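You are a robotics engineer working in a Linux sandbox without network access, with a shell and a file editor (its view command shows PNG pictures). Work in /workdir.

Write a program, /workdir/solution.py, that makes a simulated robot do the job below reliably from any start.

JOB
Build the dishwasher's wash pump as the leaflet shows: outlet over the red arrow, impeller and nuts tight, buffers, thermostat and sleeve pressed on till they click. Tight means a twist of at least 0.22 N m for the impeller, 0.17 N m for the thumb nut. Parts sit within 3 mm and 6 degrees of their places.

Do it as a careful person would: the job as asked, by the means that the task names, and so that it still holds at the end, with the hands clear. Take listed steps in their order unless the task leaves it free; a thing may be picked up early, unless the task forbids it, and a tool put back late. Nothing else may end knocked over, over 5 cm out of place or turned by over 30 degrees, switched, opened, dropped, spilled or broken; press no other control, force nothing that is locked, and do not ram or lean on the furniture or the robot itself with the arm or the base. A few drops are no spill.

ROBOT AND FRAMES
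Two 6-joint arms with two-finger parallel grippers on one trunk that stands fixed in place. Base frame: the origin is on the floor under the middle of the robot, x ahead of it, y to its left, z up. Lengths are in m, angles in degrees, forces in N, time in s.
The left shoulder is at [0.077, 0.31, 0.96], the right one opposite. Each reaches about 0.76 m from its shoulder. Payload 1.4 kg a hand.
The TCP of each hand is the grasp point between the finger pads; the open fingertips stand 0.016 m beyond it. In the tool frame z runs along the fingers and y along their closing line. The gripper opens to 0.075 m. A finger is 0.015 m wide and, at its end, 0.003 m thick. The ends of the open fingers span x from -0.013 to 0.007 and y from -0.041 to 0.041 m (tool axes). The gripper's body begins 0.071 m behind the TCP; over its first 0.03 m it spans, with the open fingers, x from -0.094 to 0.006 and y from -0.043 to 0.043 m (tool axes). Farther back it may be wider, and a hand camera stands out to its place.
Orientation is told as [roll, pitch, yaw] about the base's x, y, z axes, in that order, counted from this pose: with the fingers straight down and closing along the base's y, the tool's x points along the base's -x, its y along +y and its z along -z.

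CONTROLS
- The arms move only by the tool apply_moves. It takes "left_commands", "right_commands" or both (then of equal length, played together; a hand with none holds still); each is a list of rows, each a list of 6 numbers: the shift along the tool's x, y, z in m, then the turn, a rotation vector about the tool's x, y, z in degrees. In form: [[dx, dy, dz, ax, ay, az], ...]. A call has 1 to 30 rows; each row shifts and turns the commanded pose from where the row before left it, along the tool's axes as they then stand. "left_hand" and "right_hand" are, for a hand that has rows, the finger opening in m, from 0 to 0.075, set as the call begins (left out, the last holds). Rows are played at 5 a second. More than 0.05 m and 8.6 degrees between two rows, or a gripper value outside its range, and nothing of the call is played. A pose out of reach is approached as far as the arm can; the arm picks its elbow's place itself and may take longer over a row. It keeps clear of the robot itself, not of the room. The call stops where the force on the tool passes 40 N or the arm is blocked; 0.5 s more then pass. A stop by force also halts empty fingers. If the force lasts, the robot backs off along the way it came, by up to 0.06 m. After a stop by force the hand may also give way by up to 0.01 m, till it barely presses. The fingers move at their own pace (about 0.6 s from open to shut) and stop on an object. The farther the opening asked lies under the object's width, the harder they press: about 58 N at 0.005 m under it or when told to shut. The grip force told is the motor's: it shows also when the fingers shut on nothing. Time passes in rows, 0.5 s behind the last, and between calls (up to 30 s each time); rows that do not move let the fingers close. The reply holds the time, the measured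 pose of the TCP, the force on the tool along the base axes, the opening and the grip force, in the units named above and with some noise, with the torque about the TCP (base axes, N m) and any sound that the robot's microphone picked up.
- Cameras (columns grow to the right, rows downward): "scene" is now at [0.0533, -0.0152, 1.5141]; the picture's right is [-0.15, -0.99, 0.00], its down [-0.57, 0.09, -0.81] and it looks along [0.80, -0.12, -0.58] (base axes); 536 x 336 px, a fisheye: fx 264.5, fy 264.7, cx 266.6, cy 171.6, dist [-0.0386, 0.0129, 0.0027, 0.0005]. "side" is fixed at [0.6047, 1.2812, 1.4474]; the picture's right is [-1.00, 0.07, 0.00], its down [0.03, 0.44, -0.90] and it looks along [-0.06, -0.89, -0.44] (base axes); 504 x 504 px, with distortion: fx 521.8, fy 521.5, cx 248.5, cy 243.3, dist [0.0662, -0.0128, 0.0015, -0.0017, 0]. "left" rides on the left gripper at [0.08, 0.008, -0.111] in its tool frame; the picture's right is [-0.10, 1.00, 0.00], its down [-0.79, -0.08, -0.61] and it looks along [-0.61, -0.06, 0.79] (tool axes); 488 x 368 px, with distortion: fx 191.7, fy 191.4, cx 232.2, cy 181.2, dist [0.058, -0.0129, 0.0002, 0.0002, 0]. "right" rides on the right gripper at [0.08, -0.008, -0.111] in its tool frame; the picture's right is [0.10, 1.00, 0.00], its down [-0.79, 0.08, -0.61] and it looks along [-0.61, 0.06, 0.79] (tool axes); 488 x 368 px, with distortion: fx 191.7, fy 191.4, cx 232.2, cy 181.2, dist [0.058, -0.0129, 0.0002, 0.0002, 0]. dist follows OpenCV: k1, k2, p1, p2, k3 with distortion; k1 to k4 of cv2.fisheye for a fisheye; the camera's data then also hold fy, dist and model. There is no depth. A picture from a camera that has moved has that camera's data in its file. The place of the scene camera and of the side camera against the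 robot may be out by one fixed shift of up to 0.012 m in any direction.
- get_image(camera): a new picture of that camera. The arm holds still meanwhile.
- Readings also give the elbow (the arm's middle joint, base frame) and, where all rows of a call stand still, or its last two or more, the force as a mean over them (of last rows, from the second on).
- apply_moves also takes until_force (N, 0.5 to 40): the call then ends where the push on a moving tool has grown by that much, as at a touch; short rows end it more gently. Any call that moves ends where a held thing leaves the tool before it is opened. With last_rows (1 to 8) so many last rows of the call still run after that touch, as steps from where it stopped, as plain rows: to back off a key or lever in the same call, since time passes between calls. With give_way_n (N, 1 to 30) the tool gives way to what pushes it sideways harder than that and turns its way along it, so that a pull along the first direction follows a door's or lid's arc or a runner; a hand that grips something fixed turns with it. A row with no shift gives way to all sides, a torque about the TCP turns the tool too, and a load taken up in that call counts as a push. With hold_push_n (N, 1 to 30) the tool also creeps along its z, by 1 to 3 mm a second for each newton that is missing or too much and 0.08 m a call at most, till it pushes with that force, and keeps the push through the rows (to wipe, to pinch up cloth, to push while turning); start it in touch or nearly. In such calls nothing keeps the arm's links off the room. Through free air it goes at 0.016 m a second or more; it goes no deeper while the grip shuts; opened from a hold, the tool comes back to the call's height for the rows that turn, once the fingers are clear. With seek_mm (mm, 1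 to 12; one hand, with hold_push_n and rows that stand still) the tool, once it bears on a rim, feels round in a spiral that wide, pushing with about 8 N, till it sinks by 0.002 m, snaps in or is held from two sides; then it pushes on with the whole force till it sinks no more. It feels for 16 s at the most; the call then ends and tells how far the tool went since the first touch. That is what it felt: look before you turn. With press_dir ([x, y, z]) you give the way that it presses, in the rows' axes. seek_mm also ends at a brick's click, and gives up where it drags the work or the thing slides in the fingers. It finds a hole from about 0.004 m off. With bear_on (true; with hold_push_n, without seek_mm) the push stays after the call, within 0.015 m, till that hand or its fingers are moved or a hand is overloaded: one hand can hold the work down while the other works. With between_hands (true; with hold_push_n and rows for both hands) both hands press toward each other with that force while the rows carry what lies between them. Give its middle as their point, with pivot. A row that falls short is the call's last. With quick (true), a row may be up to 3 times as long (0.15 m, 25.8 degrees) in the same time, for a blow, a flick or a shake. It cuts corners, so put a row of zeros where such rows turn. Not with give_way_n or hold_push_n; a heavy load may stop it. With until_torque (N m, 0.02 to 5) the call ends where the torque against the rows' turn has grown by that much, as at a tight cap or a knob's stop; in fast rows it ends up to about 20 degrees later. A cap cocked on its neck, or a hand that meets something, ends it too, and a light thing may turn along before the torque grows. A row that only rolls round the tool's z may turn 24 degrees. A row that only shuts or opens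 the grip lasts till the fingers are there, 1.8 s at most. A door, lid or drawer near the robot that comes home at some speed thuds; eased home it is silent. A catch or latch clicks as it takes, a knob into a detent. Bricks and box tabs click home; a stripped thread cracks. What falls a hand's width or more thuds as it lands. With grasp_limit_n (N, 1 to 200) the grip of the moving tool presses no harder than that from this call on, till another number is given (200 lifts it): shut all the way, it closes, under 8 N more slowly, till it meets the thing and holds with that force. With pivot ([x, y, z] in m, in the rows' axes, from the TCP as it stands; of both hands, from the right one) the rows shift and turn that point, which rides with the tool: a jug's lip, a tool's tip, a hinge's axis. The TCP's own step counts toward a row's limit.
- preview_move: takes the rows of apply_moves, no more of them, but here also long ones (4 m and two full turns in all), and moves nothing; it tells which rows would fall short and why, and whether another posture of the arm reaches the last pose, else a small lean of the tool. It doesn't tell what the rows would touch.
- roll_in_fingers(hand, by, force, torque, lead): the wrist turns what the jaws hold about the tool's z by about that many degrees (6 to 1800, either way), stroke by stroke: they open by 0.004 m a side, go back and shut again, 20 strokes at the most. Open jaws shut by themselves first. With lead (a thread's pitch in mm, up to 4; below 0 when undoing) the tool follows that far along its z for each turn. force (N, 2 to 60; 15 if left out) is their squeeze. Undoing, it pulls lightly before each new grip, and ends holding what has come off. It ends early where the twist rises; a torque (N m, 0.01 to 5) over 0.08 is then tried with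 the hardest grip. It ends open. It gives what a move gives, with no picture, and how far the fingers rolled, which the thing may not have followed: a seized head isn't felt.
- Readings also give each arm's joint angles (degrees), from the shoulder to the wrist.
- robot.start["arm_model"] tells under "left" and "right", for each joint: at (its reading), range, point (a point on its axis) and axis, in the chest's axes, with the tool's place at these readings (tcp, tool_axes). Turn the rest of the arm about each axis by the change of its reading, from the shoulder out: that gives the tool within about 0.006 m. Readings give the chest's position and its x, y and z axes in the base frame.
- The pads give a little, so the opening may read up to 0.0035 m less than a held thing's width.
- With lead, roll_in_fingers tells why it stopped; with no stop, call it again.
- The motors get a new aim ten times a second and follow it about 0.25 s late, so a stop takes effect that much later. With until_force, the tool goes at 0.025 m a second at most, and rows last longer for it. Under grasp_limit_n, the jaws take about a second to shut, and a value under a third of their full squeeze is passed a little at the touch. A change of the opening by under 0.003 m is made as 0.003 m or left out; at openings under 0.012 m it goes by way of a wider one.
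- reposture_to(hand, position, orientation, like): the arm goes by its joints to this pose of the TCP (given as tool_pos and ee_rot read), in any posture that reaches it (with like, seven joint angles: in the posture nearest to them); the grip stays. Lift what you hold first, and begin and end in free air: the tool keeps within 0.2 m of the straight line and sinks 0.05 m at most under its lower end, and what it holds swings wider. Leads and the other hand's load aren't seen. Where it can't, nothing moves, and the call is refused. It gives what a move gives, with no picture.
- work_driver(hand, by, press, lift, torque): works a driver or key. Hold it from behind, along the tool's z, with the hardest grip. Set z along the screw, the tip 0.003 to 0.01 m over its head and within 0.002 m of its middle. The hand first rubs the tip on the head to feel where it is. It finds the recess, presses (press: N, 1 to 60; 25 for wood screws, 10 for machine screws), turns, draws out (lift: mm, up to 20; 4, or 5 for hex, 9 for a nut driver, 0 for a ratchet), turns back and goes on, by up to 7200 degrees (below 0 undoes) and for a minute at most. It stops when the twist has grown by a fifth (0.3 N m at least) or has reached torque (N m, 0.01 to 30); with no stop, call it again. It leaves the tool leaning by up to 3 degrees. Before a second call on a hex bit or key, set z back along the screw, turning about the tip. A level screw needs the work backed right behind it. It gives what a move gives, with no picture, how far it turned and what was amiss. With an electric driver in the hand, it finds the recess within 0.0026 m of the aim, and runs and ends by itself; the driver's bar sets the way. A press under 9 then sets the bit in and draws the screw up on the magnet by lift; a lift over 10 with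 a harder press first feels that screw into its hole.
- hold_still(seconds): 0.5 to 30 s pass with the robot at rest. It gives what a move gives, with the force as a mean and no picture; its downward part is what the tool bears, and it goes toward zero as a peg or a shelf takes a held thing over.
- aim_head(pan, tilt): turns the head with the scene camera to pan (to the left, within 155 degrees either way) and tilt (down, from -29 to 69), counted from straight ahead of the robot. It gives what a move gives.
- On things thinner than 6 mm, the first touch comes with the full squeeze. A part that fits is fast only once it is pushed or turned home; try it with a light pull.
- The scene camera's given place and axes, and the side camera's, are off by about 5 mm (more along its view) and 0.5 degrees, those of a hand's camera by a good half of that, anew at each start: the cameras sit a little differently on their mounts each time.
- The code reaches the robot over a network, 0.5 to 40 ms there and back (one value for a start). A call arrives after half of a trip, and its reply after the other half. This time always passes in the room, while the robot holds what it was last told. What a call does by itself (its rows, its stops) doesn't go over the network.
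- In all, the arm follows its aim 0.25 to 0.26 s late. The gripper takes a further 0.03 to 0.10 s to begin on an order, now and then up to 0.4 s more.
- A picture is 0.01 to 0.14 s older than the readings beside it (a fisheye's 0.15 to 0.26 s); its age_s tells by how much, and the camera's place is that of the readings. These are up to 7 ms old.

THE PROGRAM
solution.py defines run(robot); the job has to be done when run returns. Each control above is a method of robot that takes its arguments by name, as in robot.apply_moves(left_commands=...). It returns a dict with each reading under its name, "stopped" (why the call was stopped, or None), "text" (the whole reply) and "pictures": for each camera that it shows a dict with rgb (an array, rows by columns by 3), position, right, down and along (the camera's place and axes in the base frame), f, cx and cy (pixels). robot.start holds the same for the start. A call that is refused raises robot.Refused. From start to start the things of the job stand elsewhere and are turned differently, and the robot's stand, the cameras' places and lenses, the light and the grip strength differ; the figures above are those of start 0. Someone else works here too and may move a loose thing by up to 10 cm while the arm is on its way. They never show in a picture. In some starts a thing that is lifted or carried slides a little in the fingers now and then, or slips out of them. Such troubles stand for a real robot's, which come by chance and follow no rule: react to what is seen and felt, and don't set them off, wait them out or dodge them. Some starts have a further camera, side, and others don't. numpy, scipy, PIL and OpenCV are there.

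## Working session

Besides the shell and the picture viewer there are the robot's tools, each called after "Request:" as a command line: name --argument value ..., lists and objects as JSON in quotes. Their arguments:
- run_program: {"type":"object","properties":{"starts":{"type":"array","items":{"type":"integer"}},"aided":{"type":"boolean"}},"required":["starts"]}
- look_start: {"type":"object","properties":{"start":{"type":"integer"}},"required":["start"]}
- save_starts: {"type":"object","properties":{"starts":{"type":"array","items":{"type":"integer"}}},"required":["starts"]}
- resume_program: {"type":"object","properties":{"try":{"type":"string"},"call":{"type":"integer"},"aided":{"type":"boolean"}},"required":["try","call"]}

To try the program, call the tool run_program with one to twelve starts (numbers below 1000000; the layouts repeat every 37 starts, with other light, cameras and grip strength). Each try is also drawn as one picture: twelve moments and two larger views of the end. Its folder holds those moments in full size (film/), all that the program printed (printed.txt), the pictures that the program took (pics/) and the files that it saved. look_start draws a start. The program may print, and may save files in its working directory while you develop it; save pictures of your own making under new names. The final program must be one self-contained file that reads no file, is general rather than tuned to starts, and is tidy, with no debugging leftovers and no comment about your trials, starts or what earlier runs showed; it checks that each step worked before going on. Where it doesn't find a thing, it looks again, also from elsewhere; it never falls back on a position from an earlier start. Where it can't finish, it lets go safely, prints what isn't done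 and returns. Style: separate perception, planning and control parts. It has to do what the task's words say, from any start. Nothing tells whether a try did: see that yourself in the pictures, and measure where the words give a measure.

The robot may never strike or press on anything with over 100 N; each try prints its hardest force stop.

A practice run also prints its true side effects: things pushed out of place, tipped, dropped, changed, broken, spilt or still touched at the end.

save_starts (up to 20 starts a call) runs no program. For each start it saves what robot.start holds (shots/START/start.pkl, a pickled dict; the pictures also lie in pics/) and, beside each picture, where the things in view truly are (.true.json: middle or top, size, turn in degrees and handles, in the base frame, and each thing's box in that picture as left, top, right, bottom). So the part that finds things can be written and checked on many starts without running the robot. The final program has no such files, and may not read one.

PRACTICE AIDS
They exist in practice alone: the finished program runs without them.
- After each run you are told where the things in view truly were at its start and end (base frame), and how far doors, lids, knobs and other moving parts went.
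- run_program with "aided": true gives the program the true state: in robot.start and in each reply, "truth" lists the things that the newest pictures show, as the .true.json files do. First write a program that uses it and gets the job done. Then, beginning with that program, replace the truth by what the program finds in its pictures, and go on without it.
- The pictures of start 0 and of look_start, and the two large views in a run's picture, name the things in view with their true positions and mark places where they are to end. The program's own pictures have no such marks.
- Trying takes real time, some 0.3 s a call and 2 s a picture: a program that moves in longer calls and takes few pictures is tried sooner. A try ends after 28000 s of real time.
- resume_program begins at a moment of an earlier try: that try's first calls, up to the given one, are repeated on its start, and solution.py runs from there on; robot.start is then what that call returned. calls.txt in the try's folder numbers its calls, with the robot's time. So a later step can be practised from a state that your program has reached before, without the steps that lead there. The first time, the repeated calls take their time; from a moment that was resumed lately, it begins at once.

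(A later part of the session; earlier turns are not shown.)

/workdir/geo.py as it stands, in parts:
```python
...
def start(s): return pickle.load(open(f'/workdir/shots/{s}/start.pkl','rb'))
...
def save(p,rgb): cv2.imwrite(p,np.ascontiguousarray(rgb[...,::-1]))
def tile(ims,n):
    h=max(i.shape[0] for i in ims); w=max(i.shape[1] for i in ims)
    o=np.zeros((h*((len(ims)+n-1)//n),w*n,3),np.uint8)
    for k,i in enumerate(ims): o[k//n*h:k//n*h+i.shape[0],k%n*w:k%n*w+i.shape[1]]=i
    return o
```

```bash
mkdir -p /workdir/src && cd /workdir && cat > src/xlib.py <<'E'
import numpy as np, time, pickle, cv2
from scipy.spatial.transform import Rotation as Rot
np.set_printoptions(precision=4,suppress=True,linewidth=200)
R0=np.diag([-1.,1,-1])
def R_of(rpy): return Rot.from_euler('xyz',rpy,degrees=True).as_matrix()@R0
def rpy_of(R): return Rot.from_matrix(R@R0).as_euler('xyz',degrees=True)
def Rx(a): c,s=np.cos(a),np.sin(a); return np.array([[1,0,0],[0,c,-s],[0,s,c]])
def Ry(a): c,s=np.cos(a),np.sin(a); return np.array([[c,0,s],[0,1,0],[-s,0,c]])
def Rz(a): c,s=np.cos(a),np.sin(a); return np.array([[c,-s,0],[s,c,0],[0,0,1]])
SIDE={'left':1,'right':-1}
def fk(h,q):
    """q: 6 radians about +z,+y,+y,+y,+x,+z from the reference posture"""
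    R=Rz(q[0]);p=np.array([.06,.3*SIDE[h],.96])+R@[.02,0,0]
    R=R@Ry(q[1]);p=p+R@[0,0,.264]
    R=R@Ry(q[2]);p=p+R@[.245,0,.06]
    R=R@Ry(q[3]);p=p+R@[0,0,-.074]
    R=R@Rx(q[4])@Rz(q[5]);p=p+R@[-.044,0,-.1663]
    return p,R@R0
def q_of(h,j):
    s=SIDE[h]; return np.radians([-s*j[0],j[1],j[3]-90,j[4]-90,s*(j[5]-90),s*j[6]])
L2=np.hypot(.245,.06);A2=np.arctan2(.245,.06)
def ik(h,p,R):
    M=R@R0;W=np.asarray(p)-M@[-.044,0,-.1663]-[.06,.3*SIDE[h],.96]
    q1=np.arctan2(W[1],W[0]);M=Rz(-q1)@M;u=M[:,2]
    phi=np.arctan2(u[0],u[2]);q5=-np.arcsin(u[1]);N=(Ry(phi)@Rx(q5)).T@M;q6=np.arctan2(N[1,0],N[0,0])
    r=np.hypot(W[0],W[1])-.02+.074*np.sin(phi);z=W[2]+.074*np.cos(phi);d=np.hypot(r,z)
    e=np.arccos(np.clip((d*d-.264**2-L2**2)/(2*.264*L2),-1,1))
    q2=np.arctan2(r,z)-np.arctan2(L2*np.sin(e),.264+L2*np.cos(e));q3=e-A2
    q=np.array([q1,q2,q3,phi-q2-q3,q5,q6]);g=np.degrees(q)
    ok=d<.505 and abs(g[5])<116 and abs(g[4])<86 and -176<g[3]<-3 and g[2]<84
    return q,d,ok
class X:
    def __init__(s,robot):
        s.robot=robot;s.st=robot.start;s.log=[]
        s.cmd={h:s.meas(h) for h in SIDE};s.n=0
    def meas(s,h): return [np.array(s.st[h+'_tool_pos']),R_of(s.st[h+'_ee_rot'])]
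    def rows(s,h,poses):
        p0,Ra=s.cmd[h];rows=[]
        for p,R in poses:
            rows.append([*map(float,Ra.T@(p-p0)),*map(float,Rot.from_matrix(Ra.T@R).as_rotvec(degrees=True))]);p0,Ra=p,R
        s.cmd[h]=[p0,Ra];return rows
    def line(s,h,p,R,n=None,step=.045):
        p=np.array(p,float);p0,Ra=s.cmd[h];rv=Rot.from_matrix(Ra.T@R).as_rotvec()
        n=n or int(max(1,np.ceil(np.linalg.norm(p-p0)/step),np.ceil(np.degrees(np.linalg.norm(rv))/8.4)))
        return [(p0+(p-p0)*i/n,Ra@Rot.from_rotvec(rv*i/n).as_matrix()) for i in range(1,n+1)]
    def play(s,h,poses,tag='',**kw):
        s.st=r=s.robot.apply_moves(**{h+'_commands':s.rows(h,poses)},**kw)
        s.log.append(dict(h=h,tag=tag,poses=poses,kw=kw,r={k:v for k,v in r.items() if k!='pictures'}))
        if r['stopped']: print('STOP',h,tag,r['stopped'])
        return r
    def go(s,h,p,R,tag='',step=.045,**kw):
        if np.shape(R)==(3,): R=R_of(R)
        q,d,ok=ik(h,p,R)
        if not ok: print('unreachable',h,tag,np.array(p),rpy_of(R),np.degrees(q),d); return None
        ps=s.line(h,p,R,step=step)
        for i in range(0,len(ps),30): r=s.play(h,ps[i:i+30],tag,**kw)
        return r
    def pic(s,c,tag=''):
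        r=s.robot.get_image(camera=c)['pictures'][c]
        s.log.append(dict(h=c,tag=tag,pic=r,r={k:v for k,v in s.st.items() if k!='pictures'}));return r
    def dump(s): pickle.dump(s.log,open('log.pkl','wb'))
E
cat > x2.py <<'E'
def plan():
    P=[]
    m=np.array([0.42,-0.08,0])
    bl=np.array([.617,.108,.746]);br=np.array([.585,-.308,.746]);up=np.array([.151,-.0116,.26]);up/=np.linalg.norm(up)
    ex=(br-bl)/np.linalg.norm(br-bl);nrm=np.cross(ex,up)
    def leaf(h,u,s,pitch): P.append((h,bl+ex*u+up*s+nrm*.032,R_of([0,pitch,-4.4]),'leaf'))
    def via(h,p,rpy): P.append((h,np.array(p),R_of(rpy),'via'))
    via('left',[.55,.1,1.0],[0,-60,0])
    for u in (.04,.11,.18): leaf('left',u,.30,-65)
    for u in (.18,.11,.04): leaf('left',u,.22,-60)
    for u in (.03,.09): leaf('left',u,.13,-50)
    via('left',[.55,.1,1.0],[0,-50,0]);via('left',[.35,.4,1.0],[0,0,0])
    via('right',[.55,-.25,1.0],[0,-60,0])
    for u in (.39,.32,.25): leaf('right',u,.30,-65)
    for u in (.25,.32,.39): leaf('right',u,.22,-60)
    for u in (.35,.27): leaf('right',u,.13,-45)
    via('right',[.5,-.2,1.0],[0,-30,0])
    def view(h,c,pitch,yaw,dist,tag,off=12):
        R=R_of([0,pitch,yaw]);a=np.radians(off)
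        d=np.array([-np.sin(a),0,np.cos(a)])
        P.append((h,np.array(c)-R@d*dist-R@np.array([.08,0,-.111]),R,tag))
    c=m+[0,0,.80]
    for pitch,yaw,dist in((0,0,.22),(0,40,.22),(0,90,.22),(0,130,.22),(-30,80,.21),(-30,40,.21),(-30,0,.22),(-55,20,.21),(-55,50,.21),(-70,40,.21)):
        view('right',c,pitch,yaw,dist,'motor',off=8)
    via('right',[.45,-.25,1.0],[0,-20,0])
    c=[.498,-.328,.78]
    for pitch,yaw in((-55,0),(-30,0),(0,0),(0,60),(0,-60),(-40,-40)): view('right',c,pitch,yaw,.19,'housing',off=10)
    c=[.49,-.46,.76]
    for pitch,yaw in((-55,-20),(-30,-20),(0,-20)): view('right',c,pitch,yaw,.18,'sleeve',off=10)
    via('right',[.4,-.33,.9],[0,0,0])
    c=[.35,-.31,.755]
    for pitch,yaw in((0,-50),(0,0),(-30,0),(-50,0)): view('right',c,pitch,yaw,.185,'cap',off=8)
    via('right',[.33,-.43,.88],[0,-10,-10])
    c=[.28,-.43,.75]
    for pitch,yaw in((0,-20),(-30,-20)): view('right',c,pitch,yaw,.17,'nut',off=12)
    via('right',[.3,-.45,1.0],[0,0,0])
    via('left',[.42,.1,1.0],[0,0,-30])
    c=m+[0,0,.80]
    for pitch,yaw,dist in((0,-40,.22),(0,-100,.22),(-30,-80,.21),(-55,-60,.21),(-70,-50,.21)):
        view('left',c,pitch,yaw,dist,'motor',off=8)
    via('left',[.45,.1,.98],[0,-20,0])
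    for c,tag in(([.508,.138,.754],'gasket'),([.498,.265,.751],'plate'),([.38,.28,.758],'tube'),([.388,.175,.754],'guide'),([.308,.14,.752],'imp'),([.295,.25,.75],'small')):
        for pitch,yaw in((0,0),(-25,-10),(-50,-20)): view('left',c,pitch,yaw,.175,tag,off=12)
    via('left',[.4,.1,.95],[0,-20,-20])
    return P
def run(robot):
    x=X(robot)
    robot.aim_head(pan=0,tilt=60)
    for h,p,R,tag in plan():
        if x.go(h,p,R,tag) and tag!='via': x.pic(h,tag)
    h='left';p,R=x.cmd[h]
    for ax in range(3):
        for k in [1]*6+[-1]*12+[1]*6:
            p=p+np.eye(3)[ax]*.002*k;x.go(h,p,R,'step%d'%ax)
    x.pic('scene')
    x.dump()
E
cat src/xlib.py x2.py > solution.py; python3 -c "
exec(open('solution.py').read())
import geo
d=geo.start(0)
for h in SIDE:
    q=q_of(h,d[h+'_joint angles']);p,R=fk(h,q);print(p,rpy_of(R),d[h+'_tool_pos'],d[h+'_ee_rot'],np.degrees(ik(h,p,R)[0]-q))
for h,p,R,t in plan():
    q,d,ok=ik(h,p,R);print(h,t,p,rpy_of(R).round(),np.degrees(q).round(),round(d,3),'' if ok else 'XXX',(p+R@[.08,0,-.111]).round(3))
"
```

```text
[0.2716 0.4552 1.0012] [0.4804 0.171  0.1012] [0.272, 0.4551, 1.0012] [0.5, 0.2, 0.1] [-0. -0.  0. -0. -0.  0.]
[ 0.2836 -0.1712  1.0036] [-0.5208  0.8595  0.297 ] [0.2835, -0.1715, 1.0033] [-0.5, 0.9, 0.3] [ 0.  0. -0.  0.  0. -0.]
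left via [0.55 0.1  1.  ] [  0. -60.   0.] [-29.  20.   5. -81.  24.  15.] 0.393  [0.414 0.1   0.986]
left leaf [0.7369 0.0587 1.0213] [ -0. -65.  -4.] [-23.  68. -76. -56.  17.   8.] 0.545 XXX [0.603 0.069 0.996]
left leaf [ 0.7315 -0.0111  1.0213] [ -0. -65.  -4.] [-29.  69. -76. -55.  22.  11.] 0.57 XXX [ 0.598 -0.001  0.996]
left leaf [ 0.7262 -0.0809  1.0213] [ -0. -65.  -4.] [-35.  70. -76. -55.  27.  14.] 0.602 XXX [ 0.592 -0.071  0.996]
left leaf [ 0.686  -0.0778  0.9522] [  0. -60.  -4.] [-36.  74. -76. -54.  27.  17.] 0.565 XXX [ 0.55  -0.067  0.938]
left leaf [ 0.6914 -0.008   0.9522] [  0. -60.  -4.] [-30.  73. -76. -54.  22.  14.] 0.531 XXX [0.556 0.002 0.938]
left leaf [0.6968 0.0618 0.9522] [  0. -60.  -4.] [-24.  60. -51. -67.  17.  10.] 0.504  [0.561 0.072 0.938]
left leaf [0.6524 0.0752 0.8744] [  0. -50.  -4.] [-24.  55. -30. -73.  15.  13.] 0.475  [0.516 0.086 0.885]
left leaf [0.6478 0.0154 0.8744] [  0. -50.  -4.] [-30.  63. -46. -64.  19.  17.] 0.499  [0.512 0.026 0.885]
left via [0.55 0.1  1.  ] [  0. -50.   0.] [-27.  25. -10. -62.  20.  18.] 0.432  [0.414 0.1   1.01 ]
left via [0.35 0.4  1.  ] [0. 0. 0.] [ 17.  17. -10.  -7.  -0. -17.] 0.432  [0.27  0.4   1.111]
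right via [ 0.55 -0.25  1.  ] [  0. -60.   0.] [  8.   9.  19. -88.  -7.  -4.] 0.349  [ 0.414 -0.25   0.986]
right leaf [ 0.7101 -0.2903  1.0213] [ -0. -65.  -4.] [  2.  43. -31. -76.  -6.  -3.] 0.477  [ 0.576 -0.28   0.996]
right leaf [ 0.7154 -0.2205  1.0213] [ -0. -65.  -4.] [ 10.  47. -39. -73. -13.  -6.] 0.489  [ 0.581 -0.21   0.996]
right leaf [ 0.7208 -0.1507  1.0213] [ -0. -65.  -4.] [ 17.  57. -57. -63. -19.  -9.] 0.509 XXX [ 0.587 -0.14   0.996]
right leaf [ 0.6807 -0.1476  0.9522] [  0. -60.  -4.] [ 18.  46. -26. -78. -19. -12.] 0.467  [ 0.545 -0.137  0.938]
right leaf [ 0.6753 -0.2174  0.9522] [  0. -60.  -4.] [ 11.  40. -15. -84. -13.  -8.] 0.445  [ 0.54  -0.207  0.938]
right leaf [ 0.6699 -0.2872  0.9522] [  0. -60.  -4.] [  3.  37. -10. -87.  -6.  -4.] 0.432  [ 0.534 -0.277  0.938]
right leaf [ 0.6278 -0.2439  0.8744] [  0. -45.  -4.] [  7.  42.  -9. -77.  -8.  -8.] 0.43  [ 0.493 -0.233  0.896]
right leaf [ 0.634  -0.1641  0.8744] [  0. -45.  -4.] [ 16.  47. -19. -71. -14. -15.] 0.453  [ 0.499 -0.154  0.896]
right via [ 0.5 -0.2  1. ] [  0. -30.   0.] [ 14.  22. -15. -37.  -7. -12.] 0.443  [ 0.375 -0.2    1.056]
right motor [ 0.4694 -0.08    0.9069] [0. 0. 0.] [ 26.  69. -76.   7.  -0. -26.] 0.519 XXX [ 0.389 -0.08   1.018]
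right motor [ 0.4578 -0.0483  0.9069] [ 0.  0. 40.] [ 33.  69. -76.   7.  -0.   7.] 0.529 XXX [ 0.397 -0.1    1.018]
right motor [ 0.42   -0.0306  0.9069] [ 0.  0. 90.] [ 41.  51. -43.  -9.  -0.  49.] 0.494  [ 0.42  -0.111  1.018]
right motor [ 0.3883 -0.0422  0.9069] [  0.   0. 130.] [ 44.  34. -13. -21.  -0.  86.] 0.44  [ 0.44  -0.103  1.018]
right motor [ 0.4192 -0.0844  0.9094] [  0. -30.  80.] [ 26.  23.   4. -46.  24.  50.] 0.394  [ 0.398 -0.207  0.965]
right motor [ 0.4165 -0.0829  0.9094] [  0. -30.  40.] [ 30.  17.  14. -60.   5.   8.] 0.364  [ 0.321 -0.163  0.965]
right motor [ 0.4093 -0.08    0.9172] [  0. -30.   0.] [ 36.  18.  10. -53. -17. -32.] 0.376  [ 0.285 -0.08   0.973]
right motor [ 0.3727 -0.0972  0.8972] [  0. -55.  20.] [  38.   -3.   54. -104.  -15.  -11.] 0.218  [ 0.244 -0.144  0.895]
right motor [ 0.3877 -0.1185  0.8972] [ -0. -55.  50.] [  21.   -2.   52. -101.   24.   18.] 0.227  [ 0.3   -0.223  0.895]
right motor [ 0.3635 -0.1274  0.8809] [  0. -70.  40.] [  23.   -1.   75. -143.   16.    6.] 0.131  [ 0.263 -0.212  0.844]
right via [ 0.45 -0.25  1.  ] [  0. -20.   0.] [  8.  18. -11. -27.  -3.  -7.] 0.435  [ 0.337 -0.25   1.077]
right housing [ 0.4626 -0.328   0.8622] [  0. -55.   0.] [  -5.    9.   52. -116.    4.    3.] 0.226  [ 0.326 -0.328  0.86 ]
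right housing [ 0.5007 -0.328   0.8694] [  0. -30.   0.] [ -4.  24.  13. -67.   2.   4.] 0.367  [ 0.376 -0.328  0.926]
right housing [ 0.545  -0.328   0.8561] [0. 0. 0.] [ -3.  75. -76.   1.  -0.   3.] 0.528 XXX [ 0.465 -0.328  0.967]
right housing [ 0.5215 -0.2873  0.8561] [ 0.  0. 60.] [  6.  54. -37. -18.  -0.  54.] 0.486  [ 0.482 -0.357  0.967]
right housing [ 0.5215 -0.3687  0.8561] [  0.   0. -60.] [-12.  58. -43. -15.  -0. -48.] 0.494  [ 0.482 -0.299  0.967]
right housing [ 0.4881 -0.3197  0.8685] [  0. -40. -40.] [  4.  21.  21. -73. -27. -37.] 0.34  [ 0.387 -0.234  0.902]
right sleeve [ 0.4653 -0.451   0.8379] [  0. -55. -20.] [ -21.   19.   47. -121.    0.    0.] 0.246  [ 0.337 -0.404  0.836]
right sleeve [ 0.4985 -0.4631  0.8418] [ -0. -30. -20.] [-20.  32.   8. -70.   0.   0.] 0.383  [ 0.381 -0.42   0.898]
right sleeve [ 0.5358 -0.4767  0.8263] [  0.   0. -20.] [-20.  79. -76.  -2.  -0.   0.] 0.542 XXX [ 0.461 -0.449  0.937]
right via [ 0.4  -0.33  0.9 ] [0. 0. 0.] [ -4.  27.  -0. -26.  -0.   4.] 0.407  [ 0.32  -0.33   1.011]
right cap [ 0.3849 -0.3516  0.8272] [  0.   0. -50.] [-14.  28.  15. -44.  -0. -36.] 0.36  [ 0.333 -0.29   0.938]
right cap [ 0.4043 -0.31    0.8272] [0. 0. 0.] [ -1.  33.   8. -41.  -0.   1.] 0.384  [ 0.324 -0.31   0.938]
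right cap [ 0.3609 -0.31    0.8447] [  0. -30.   0.] [ -2.  -1.  51. -80.   1.   2.] 0.23  [ 0.236 -0.31   0.901]
right cap [ 0.3296 -0.31    0.843 ] [  0. -50.   0.] [  -3.  -18.   77. -109.    3.    2.] 0.118  [ 0.193 -0.31   0.853]
right via [ 0.33 -0.43  0.88] [  0. -10. -10.] [-25.  10.  26. -46.   3.  15.] 0.326  [ 0.233 -0.413  0.975]
right nut [ 0.322  -0.4453  0.8053] [  0.   0. -20.] [-28.  27.  23. -50.  -0.   8.] 0.334  [ 0.247 -0.418  0.916]
right nut [ 0.2904 -0.4338  0.8202] [ -0. -30. -20.] [-32.  -4.  61. -86.   6.  11.] 0.189  [ 0.173 -0.391  0.876]
right via [ 0.3  -0.45  1.  ] [0. 0. 0.] [-28.  11.  -2.  -9.  -0.  28.] 0.411  [ 0.22  -0.45   1.111]
left via [0.42 0.1  1.  ] [  0.   0. -30.] [-29.  57. -76.  19.  -0.  -1.] 0.518 XXX [0.351 0.14  1.111]
left motor [ 0.4578 -0.1117  0.9069] [  0.   0. -40.] [-46.  73. -76.   4.  -0.   6.] 0.625 XXX [ 0.397 -0.06   1.018]
left motor [ 0.4114 -0.1286  0.9069] [   0.    0. -100.] [-54.  72. -76.   5.  -0. -46.] 0.594 XXX [ 0.425 -0.05   1.018]
left motor [ 0.4192 -0.0756  0.9094] [  0. -30. -80.] [-43.  43. -27. -41. -17. -33.] 0.469  [0.398 0.047 0.965]
left motor [ 0.3949 -0.0364  0.8972] [  0. -55. -60.] [ -41.   17.   30. -101.  -16.  -11.] 0.31  [0.326 0.082 0.895]
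left motor [ 0.3726 -0.0235  0.8809] [ -0. -70. -50.] [ -44.   17.   52. -139.   -5.   -2.] 0.224  [0.288 0.077 0.844]
left via [0.45 0.1  0.98] [  0. -20.   0.] [-28.  30. -24. -24.   9.  27.] 0.463  [0.337 0.1   1.057]
left gasket [0.5516 0.138  0.8142] [0. 0. 0.] [-17.  80. -76.  -4.  -0.  17.] 0.548 XXX [0.472 0.138 0.925]
left gasket [0.5219 0.1356 0.827 ] [  0. -25. -10.] [-20.  42.  -6. -60.   4.   9.] 0.422  [0.404 0.156 0.894]
left gasket [0.491  0.1442 0.8261] [ -0. -50. -20.] [ -20.   25.   36. -111.   -0.   -0.] 0.288  [0.363 0.191 0.836]
left plate [0.5416 0.265  0.8112] [0. 0. 0.] [ -4.  76. -68.  -8.  -0.   4.] 0.515 XXX [0.462 0.265 0.922]
left plate [0.5119 0.2626 0.824 ] [  0. -25. -10.] [ -4.  34.   7. -66.  -2.  -5.] 0.385  [0.394 0.283 0.891]
left plate [0.481  0.2712 0.8231] [ -0. -50. -20.] [   1.   20.   44. -112.  -16.  -14.] 0.258  [0.353 0.318 0.833]
left tube [0.4236 0.28   0.8182] [0. 0. 0.] [ -3.  38.   2. -40.  -0.   3.] 0.4  [0.344 0.28  0.929]
left tube [0.3939 0.2776 0.831 ] [  0. -25. -10.] [ -3.  11.  39. -76.  -3.  -6.] 0.275  [0.276 0.298 0.898]
left tube [0.363  0.2862 0.8301] [ -0. -50. -20.] [   5.   -3.   70. -114.  -19.  -17.] 0.15  [0.235 0.333 0.84 ]
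left guide [0.4316 0.175  0.8142] [0. 0. 0.] [-17.  43.  -7. -36.  -0.  17.] 0.425  [0.352 0.175 0.925]
left guide [0.4019 0.1726 0.827 ] [  0. -25. -10.] [-21.  18.  32. -74.   5.  10.] 0.303  [0.284 0.193 0.894]
left guide [0.371  0.1812 0.8261] [ -0. -50. -20.] [ -21.    4.   66. -120.    1.    1.] 0.166  [0.243 0.228 0.836]
left imp [0.3516 0.14   0.8122] [0. 0. 0.] [-25.  31.  14. -46.  -0.  25.] 0.364  [0.272 0.14  0.923]
left imp [0.3219 0.1376 0.825 ] [  0. -25. -10.] [-34.   8.  45. -76.  10.  22.] 0.253  [0.204 0.158 0.892]
left imp [0.291  0.1462 0.8241] [ -0. -50. -20.] [ -41.   -8.   77. -117.   16.   14.] 0.121  [0.163 0.193 0.834]
left small [0.3386 0.25   0.8102] [0. 0. 0.] [ -9.  23.  27. -51.  -0.   9.] 0.32  [0.259 0.25  0.921]
left small [0.3089 0.2476 0.823 ] [  0. -25. -10.] [-12.  -4.  58. -79.   1.   2.] 0.199  [0.191 0.268 0.89 ]
left small [0.278  0.2562 0.8221] [ -0. -50. -20.] [  -5.  -29.   88. -108.  -12.  -10.] 0.071 XXX [0.15  0.303 0.832]
left via [0.4  0.1  0.95] [ -0. -20. -20.] [-31.  18.  -0. -38.   4.  10.] 0.406  [0.294 0.139 1.027]
```

```bash
cd /workdir && python3 - <<'E'
s=open('x2.py').read()
s=s.replace("""    def leaf(h,u,s,pitch): P.append((h,bl+ex*u+up*s+nrm*.032,R_of([0,pitch,-4.4]),'leaf'))""",
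"""    def leaf(h,u,s,pitch):
        for back in (.03,.04,.05,.06,.08):
            for dp,yaw in ((0,-4.4),(-10,-4.4),(-10,-15*SIDE[h]),(-15,-25*SIDE[h])):
                p=bl+ex*u+up*s+nrm*back;R=R_of([0,pitch+dp,yaw])
                if ik(h,p,R)[2]: P.append((h,p,R,'leaf'));return""")
s=s.replace("""        R=R_of([0,pitch,yaw]);a=np.radians(off)
        d=np.array([-np.sin(a),0,np.cos(a)])
        P.append((h,np.array(c)-R@d*dist-R@np.array([.08,0,-.111]),R,tag))""",
"""        for dp in (0,5,10,15,20):
            R=R_of([0,pitch-dp,yaw]);a=np.radians(off)
            d=np.array([-np.sin(a),0,np.cos(a)])
            p=np.array(c)-R@d*dist-R@np.array([.08,0,-.111])
            q,dd,ok=ik(h,p,R)
            if ok and dd>.16: P.append((h,p,R,tag));return""")
s=s.replace("via('left',[.42,.1,1.0],[0,0,-30])","via('left',[.42,.1,1.0],[0,-10,-30])")
open('x2.py','w').write(s)
E
cat src/xlib.py x2.py > solution.py; python3 -c "
exec(open('solution.py').read())
for h,p,R,t in plan():
    q,d,ok=ik(h,p,R);print(h,t,p,rpy_of(R).round(),round(d,3),'' if ok else 'XXX')
" | head -24
```

```text
left via [0.55 0.1  1.  ] [  0. -60.   0.] 0.393 
left leaf [0.7386 0.0585 1.0203] [ -0. -80. -25.] 0.494 
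left leaf [ 0.716  -0.0099  1.0304] [ -0. -80. -25.] 0.501 
left leaf [ 0.6878 -0.078   0.9512] [  0. -75. -25.] 0.502 
left leaf [ 0.6931 -0.0082  0.9512] [  0. -70.  -4.] 0.501 
left leaf [0.6985 0.0616 0.9512] [  0. -70.  -4.] 0.473 
left leaf [0.6541 0.0751 0.8734] [  0. -50.  -4.] 0.477 
left leaf [0.6495 0.0152 0.8734] [  0. -50.  -4.] 0.5 
left via [0.55 0.1  1.  ] [  0. -50.   0.] 0.432 
left via [0.35 0.4  1.  ] [0. 0. 0.] 0.432 
right via [ 0.55 -0.25  1.  ] [  0. -60.   0.] 0.349 
right leaf [ 0.7118 -0.2904  1.0203] [ -0. -65.  -4.] 0.478 
right leaf [ 0.7172 -0.2206  1.0203] [ -0. -65.  -4.] 0.49 
right leaf [ 0.7225 -0.1508  1.0203] [ -0. -75.  -4.] 0.477 
right leaf [ 0.6824 -0.1478  0.9512] [  0. -60.  -4.] 0.469 
right leaf [ 0.677  -0.2176  0.9512] [  0. -60.  -4.] 0.446 
right leaf [ 0.6716 -0.2873  0.9512] [  0. -60.  -4.] 0.433 
right leaf [ 0.6295 -0.244   0.8734] [  0. -45.  -4.] 0.431 
right leaf [ 0.6357 -0.1642  0.8734] [  0. -45.  -4.] 0.454 
right via [ 0.5 -0.2  1. ] [  0. -30.   0.] 0.443 
right motor [ 0.4599 -0.08    0.9108] [ 0. -5.  0.] 0.496 
right motor [ 0.4506 -0.0544  0.9108] [ 0. -5. 40.] 0.503 
right motor [ 0.42   -0.0306  0.9069] [ 0.  0. 90.] 0.494 
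right motor [ 0.3883 -0.0422  0.9069] [  0.   0. 130.] 0.44 
```

Request:
run_program --starts '[1]'

```text
start 1: the program ran to its end; ended at 151 s after 198 calls; force stops 0; side effects: none; picture: runs/005_start1/film.png
truly, at the start (base frame, m): wash motor middle [0.42, -0.08, 0.804], turned -90.0 degrees; slinger ring middle [0.295, 0.3, 0.748], turned -90.0 degrees; seal plate middle [0.498, 0.265, 0.751], turned -90.0 degrees; seal seat middle [0.295, 0.25, 0.75], turned -90.0 degrees; spring seal middle [0.295, 0.198, 0.751], turned -90.0 degrees; housing gasket middle [0.508, 0.138, 0.754], turned -90.0 degrees; heater tube middle [0.373, 0.28, 0.758], turned -90.0 degrees; guide ring middle [0.388, 0.175, 0.754], turned -90.0 degrees; pump housing middle [0.498, -0.328, 0.781], turned -90.0 degrees; clamp ring middle [0.438, -0.455, 0.75], turned -90.0 degrees; motor capacitor middle [0.368, -0.282, 0.774], turned -90.0 degrees; impeller middle [0.308, 0.13, 0.752], turned -90.0 degrees; thumb nut middle [0.295, -0.3, 0.751], turned -90.0 degrees; thumb nut middle [0.239, -0.391, 0.747], turned -46.0 degrees; thumb nut middle [0.289, -0.466, 0.751], turned -62.0 degrees; thermostat middle [0.303, -0.357, 0.751], turned 90.0 degrees
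truly, at the end (base frame, m): wash motor middle [0.42, -0.08, 0.804], turned -90.0 degrees; slinger ring middle [0.295, 0.3, 0.748], turned -90.0 degrees; seal plate middle [0.498, 0.265, 0.751], turned -90.0 degrees; seal seat middle [0.295, 0.25, 0.75], turned -90.0 degrees; spring seal middle [0.295, 0.198, 0.751], turned -90.0 degrees; housing gasket middle [0.508, 0.138, 0.754], turned -90.0 degrees; heater tube middle [0.373, 0.28, 0.758], turned -90.0 degrees; guide ring middle [0.388, 0.175, 0.754], turned -90.0 degrees; pump housing middle [0.498, -0.328, 0.781], turned -90.0 degrees; clamp ring middle [0.438, -0.455, 0.75], turned -90.0 degrees; motor capacitor middle [0.368, -0.282, 0.774], turned -90.0 degrees; impeller middle [0.308, 0.13, 0.752], turned -90.0 degrees; thumb nut middle [0.295, -0.3, 0.751], turned -90.0 degrees; thumb nut middle [0.239, -0.391, 0.747], turned -46.0 degrees; thumb nut middle [0.289, -0.466, 0.751], turned -62.0 degrees; thermostat middle [0.303, -0.357, 0.751], turned 90.0 degrees
```

```bash
cd /workdir; ls runs/005_start1; cat runs/005_start1/printed.txt; python3 -c "
from geo import *
L=pickle.load(open('runs/005_start1/log.pkl','rb'))
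P=[l for l in L if 'pic' in l]
print([(i,l['h'],l['tag']) for i,l in enumerate(P)])
ims=[l['pic']['rgb'][::-1,::-1] for l in P if l['tag']=='leaf']
save('v/a.png',tile(ims,4))
"
```

```text
calls.txt
film
film.png
log.pkl
pics
printed.txt
solution.py
[(0, 'left', 'leaf'), (1, 'left', 'leaf'), (2, 'left', 'leaf'), (3, 'left', 'leaf'), (4, 'left', 'leaf'), (5, 'left', 'leaf'), (6, 'left', 'leaf'), (7, 'right', 'leaf'), (8, 'right', 'leaf'), (9, 'right', 'leaf'), (10, 'right', 'leaf'), (11, 'right', 'leaf'), (12, 'right', 'leaf'), (13, 'right', 'leaf'), (14, 'right', 'leaf'), (15, 'right', 'motor'), (16, 'right', 'motor'), (17, 'right', 'motor'), (18, 'right', 'motor'), (19, 'right', 'motor'), (20, 'right', 'motor'), (21, 'right', 'motor'), (22, 'right', 'motor'), (23, 'right', 'motor'), (24, 'right', 'housing'), (25, 'right', 'housing'), (26, 'right', 'housing'), (27, 'right', 'housing'), (28, 'right', 'housing'), (29, 'right', 'housing'), (30, 'right', 'sleeve'), (31, 'right', 'sleeve'), (32, 'right', 'sleeve'), (33, 'right', 'cap'), (34, 'right', 'cap'), (35, 'right', 'cap'), (36, 'right', 'nut'), (37, 'right', 'nut'), (38, 'left', 'motor'), (39, 'left', 'motor'), (40, 'left', 'motor'), (41, 'left', 'gasket'), (42, 'left', 'gasket'), (43, 'left', 'gasket'), (44, 'left', 'plate'), (45, 'left', 'plate'), (46, 'left', 'plate'), (47, 'left', 'tube'), (48, 'left', 'tube'), (49, 'left', 'guide'), (50, 'left', 'guide'), (51, 'left', 'guide'), (52, 'left', 'imp'), (53, 'left', 'imp'), (54, 'left', 'small'), (55, 'left', 'small'), (56, 'scene', '')]
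```

View /workdir/v/a.png

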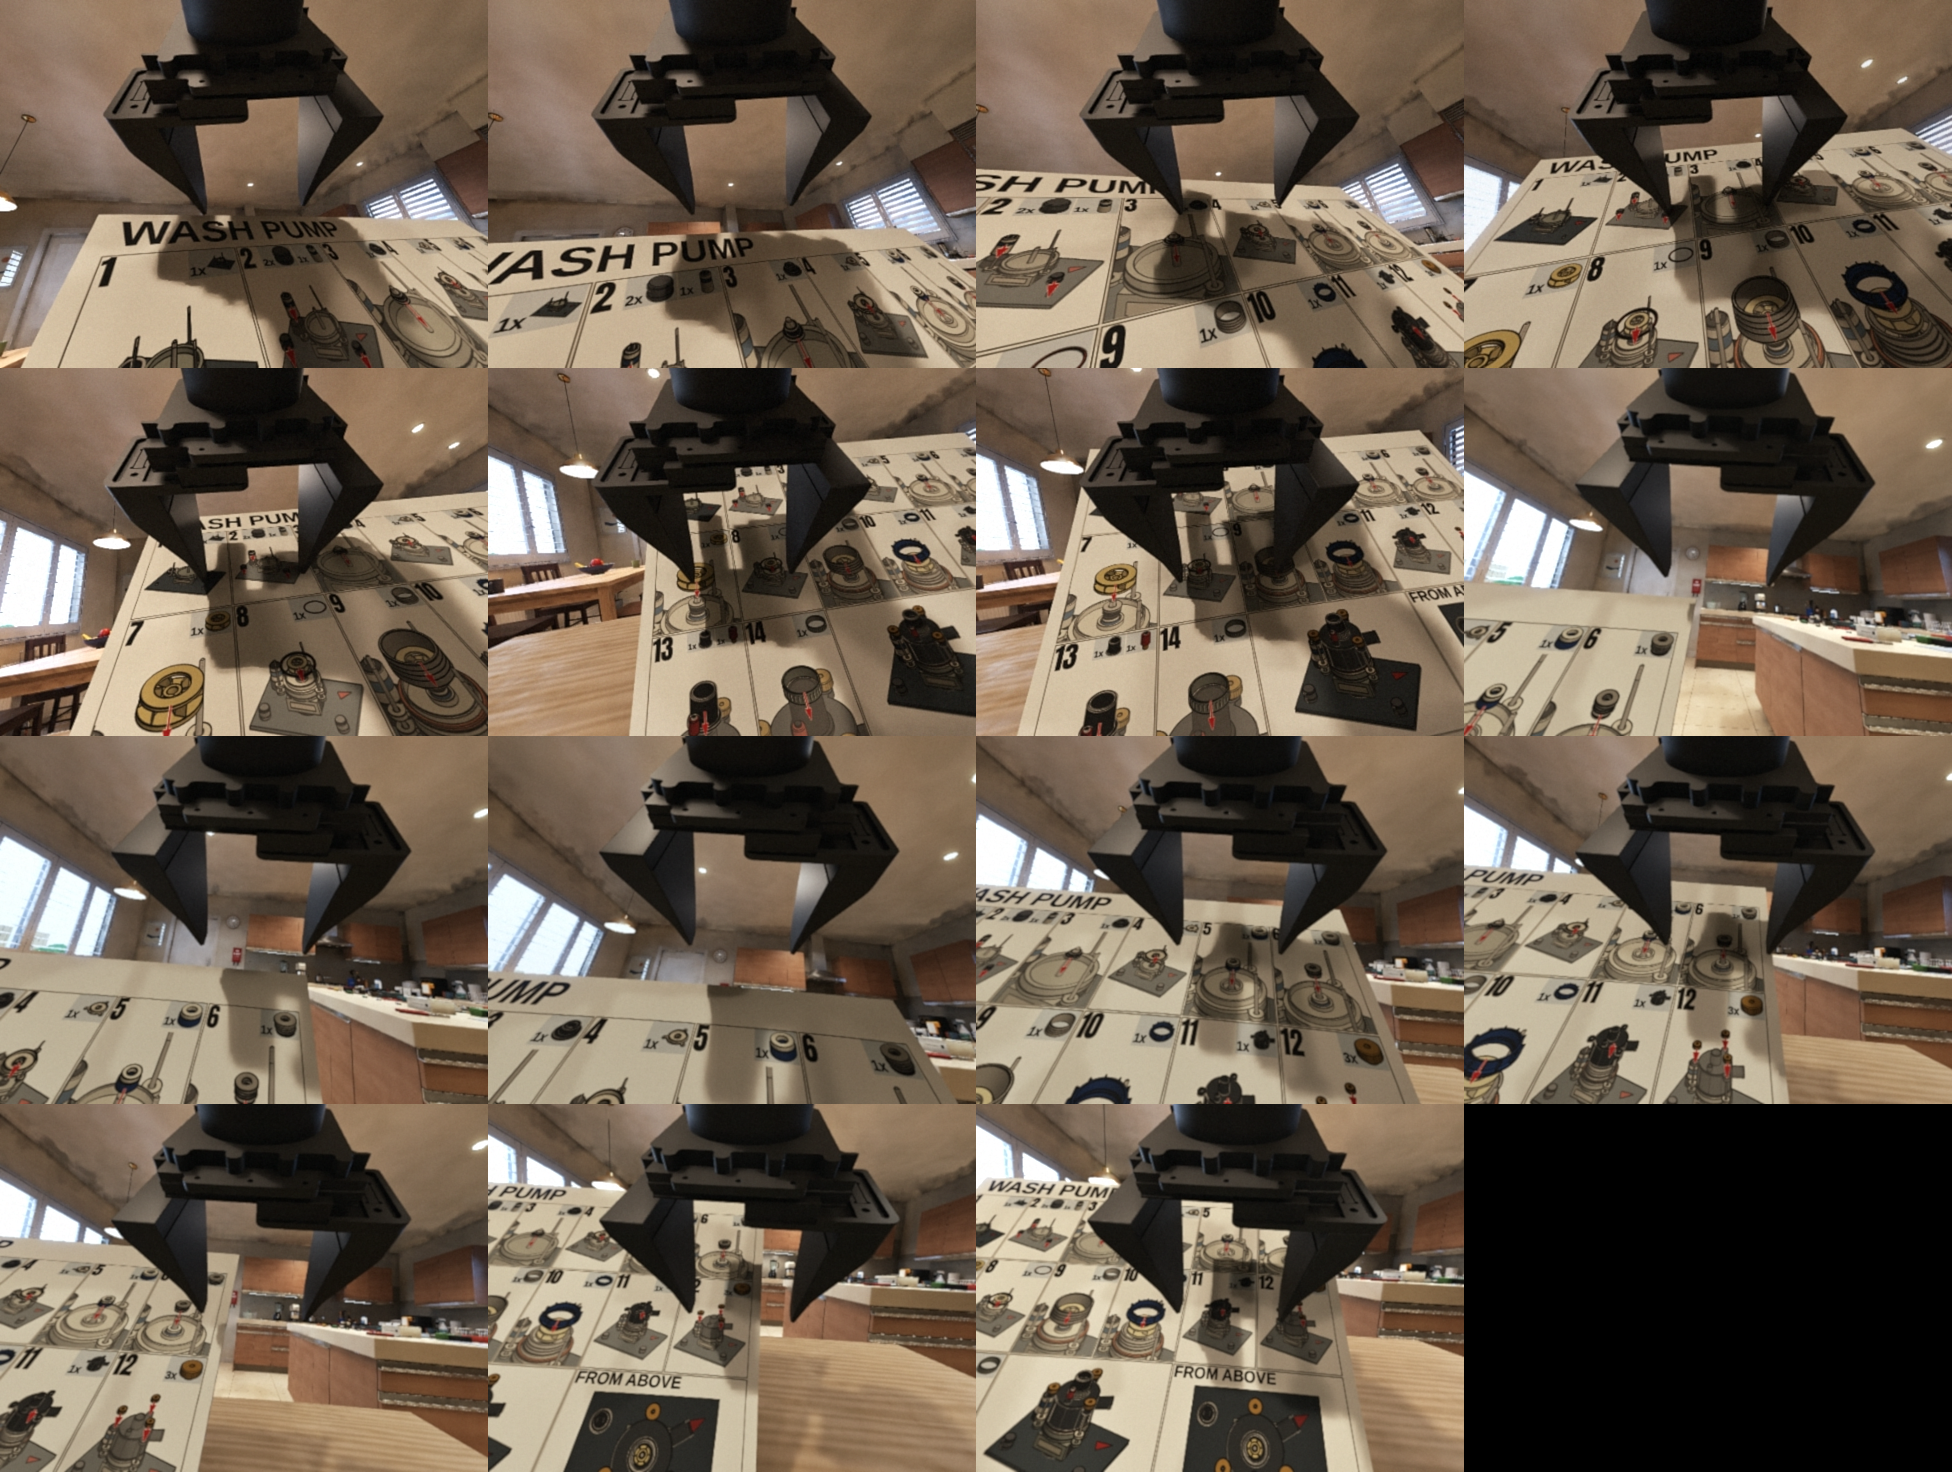

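```bash
cd /workdir; python3 -c "
from geo import *
L=pickle.load(open('runs/005_start1/log.pkl','rb'))
P=[l for l in L if 'pic' in l]
def crop(i,x0,y0,x1,y1,f=4,g=0.7):
    im=P[i]['pic']['rgb'][::-1,::-1][y0:y1,x0:x1]
    im=(255*(im/255.)**g).astype(np.uint8)
    return cv2.resize(im,None,fx=f,fy=f,interpolation=cv2.INTER_CUBIC)
ims=[crop(0,230,240,390,368),crop(2,0,190,160,318),crop(6,70,245,230,368),crop(6,300,220,460,348),crop(14,0,250,160,368),crop(14,185,250,345,368),crop(4,40,245,200,368),crop(4,290,220,450,348),crop(3,340,240,488,368)]
save('v/a.png',tile(ims,3))
ims=[crop(i,130,170,350,368,3) for i in (15,17,18,20,22,23)]
save('v/b.png',tile(ims,3))
"
```

```text
(no output)
```

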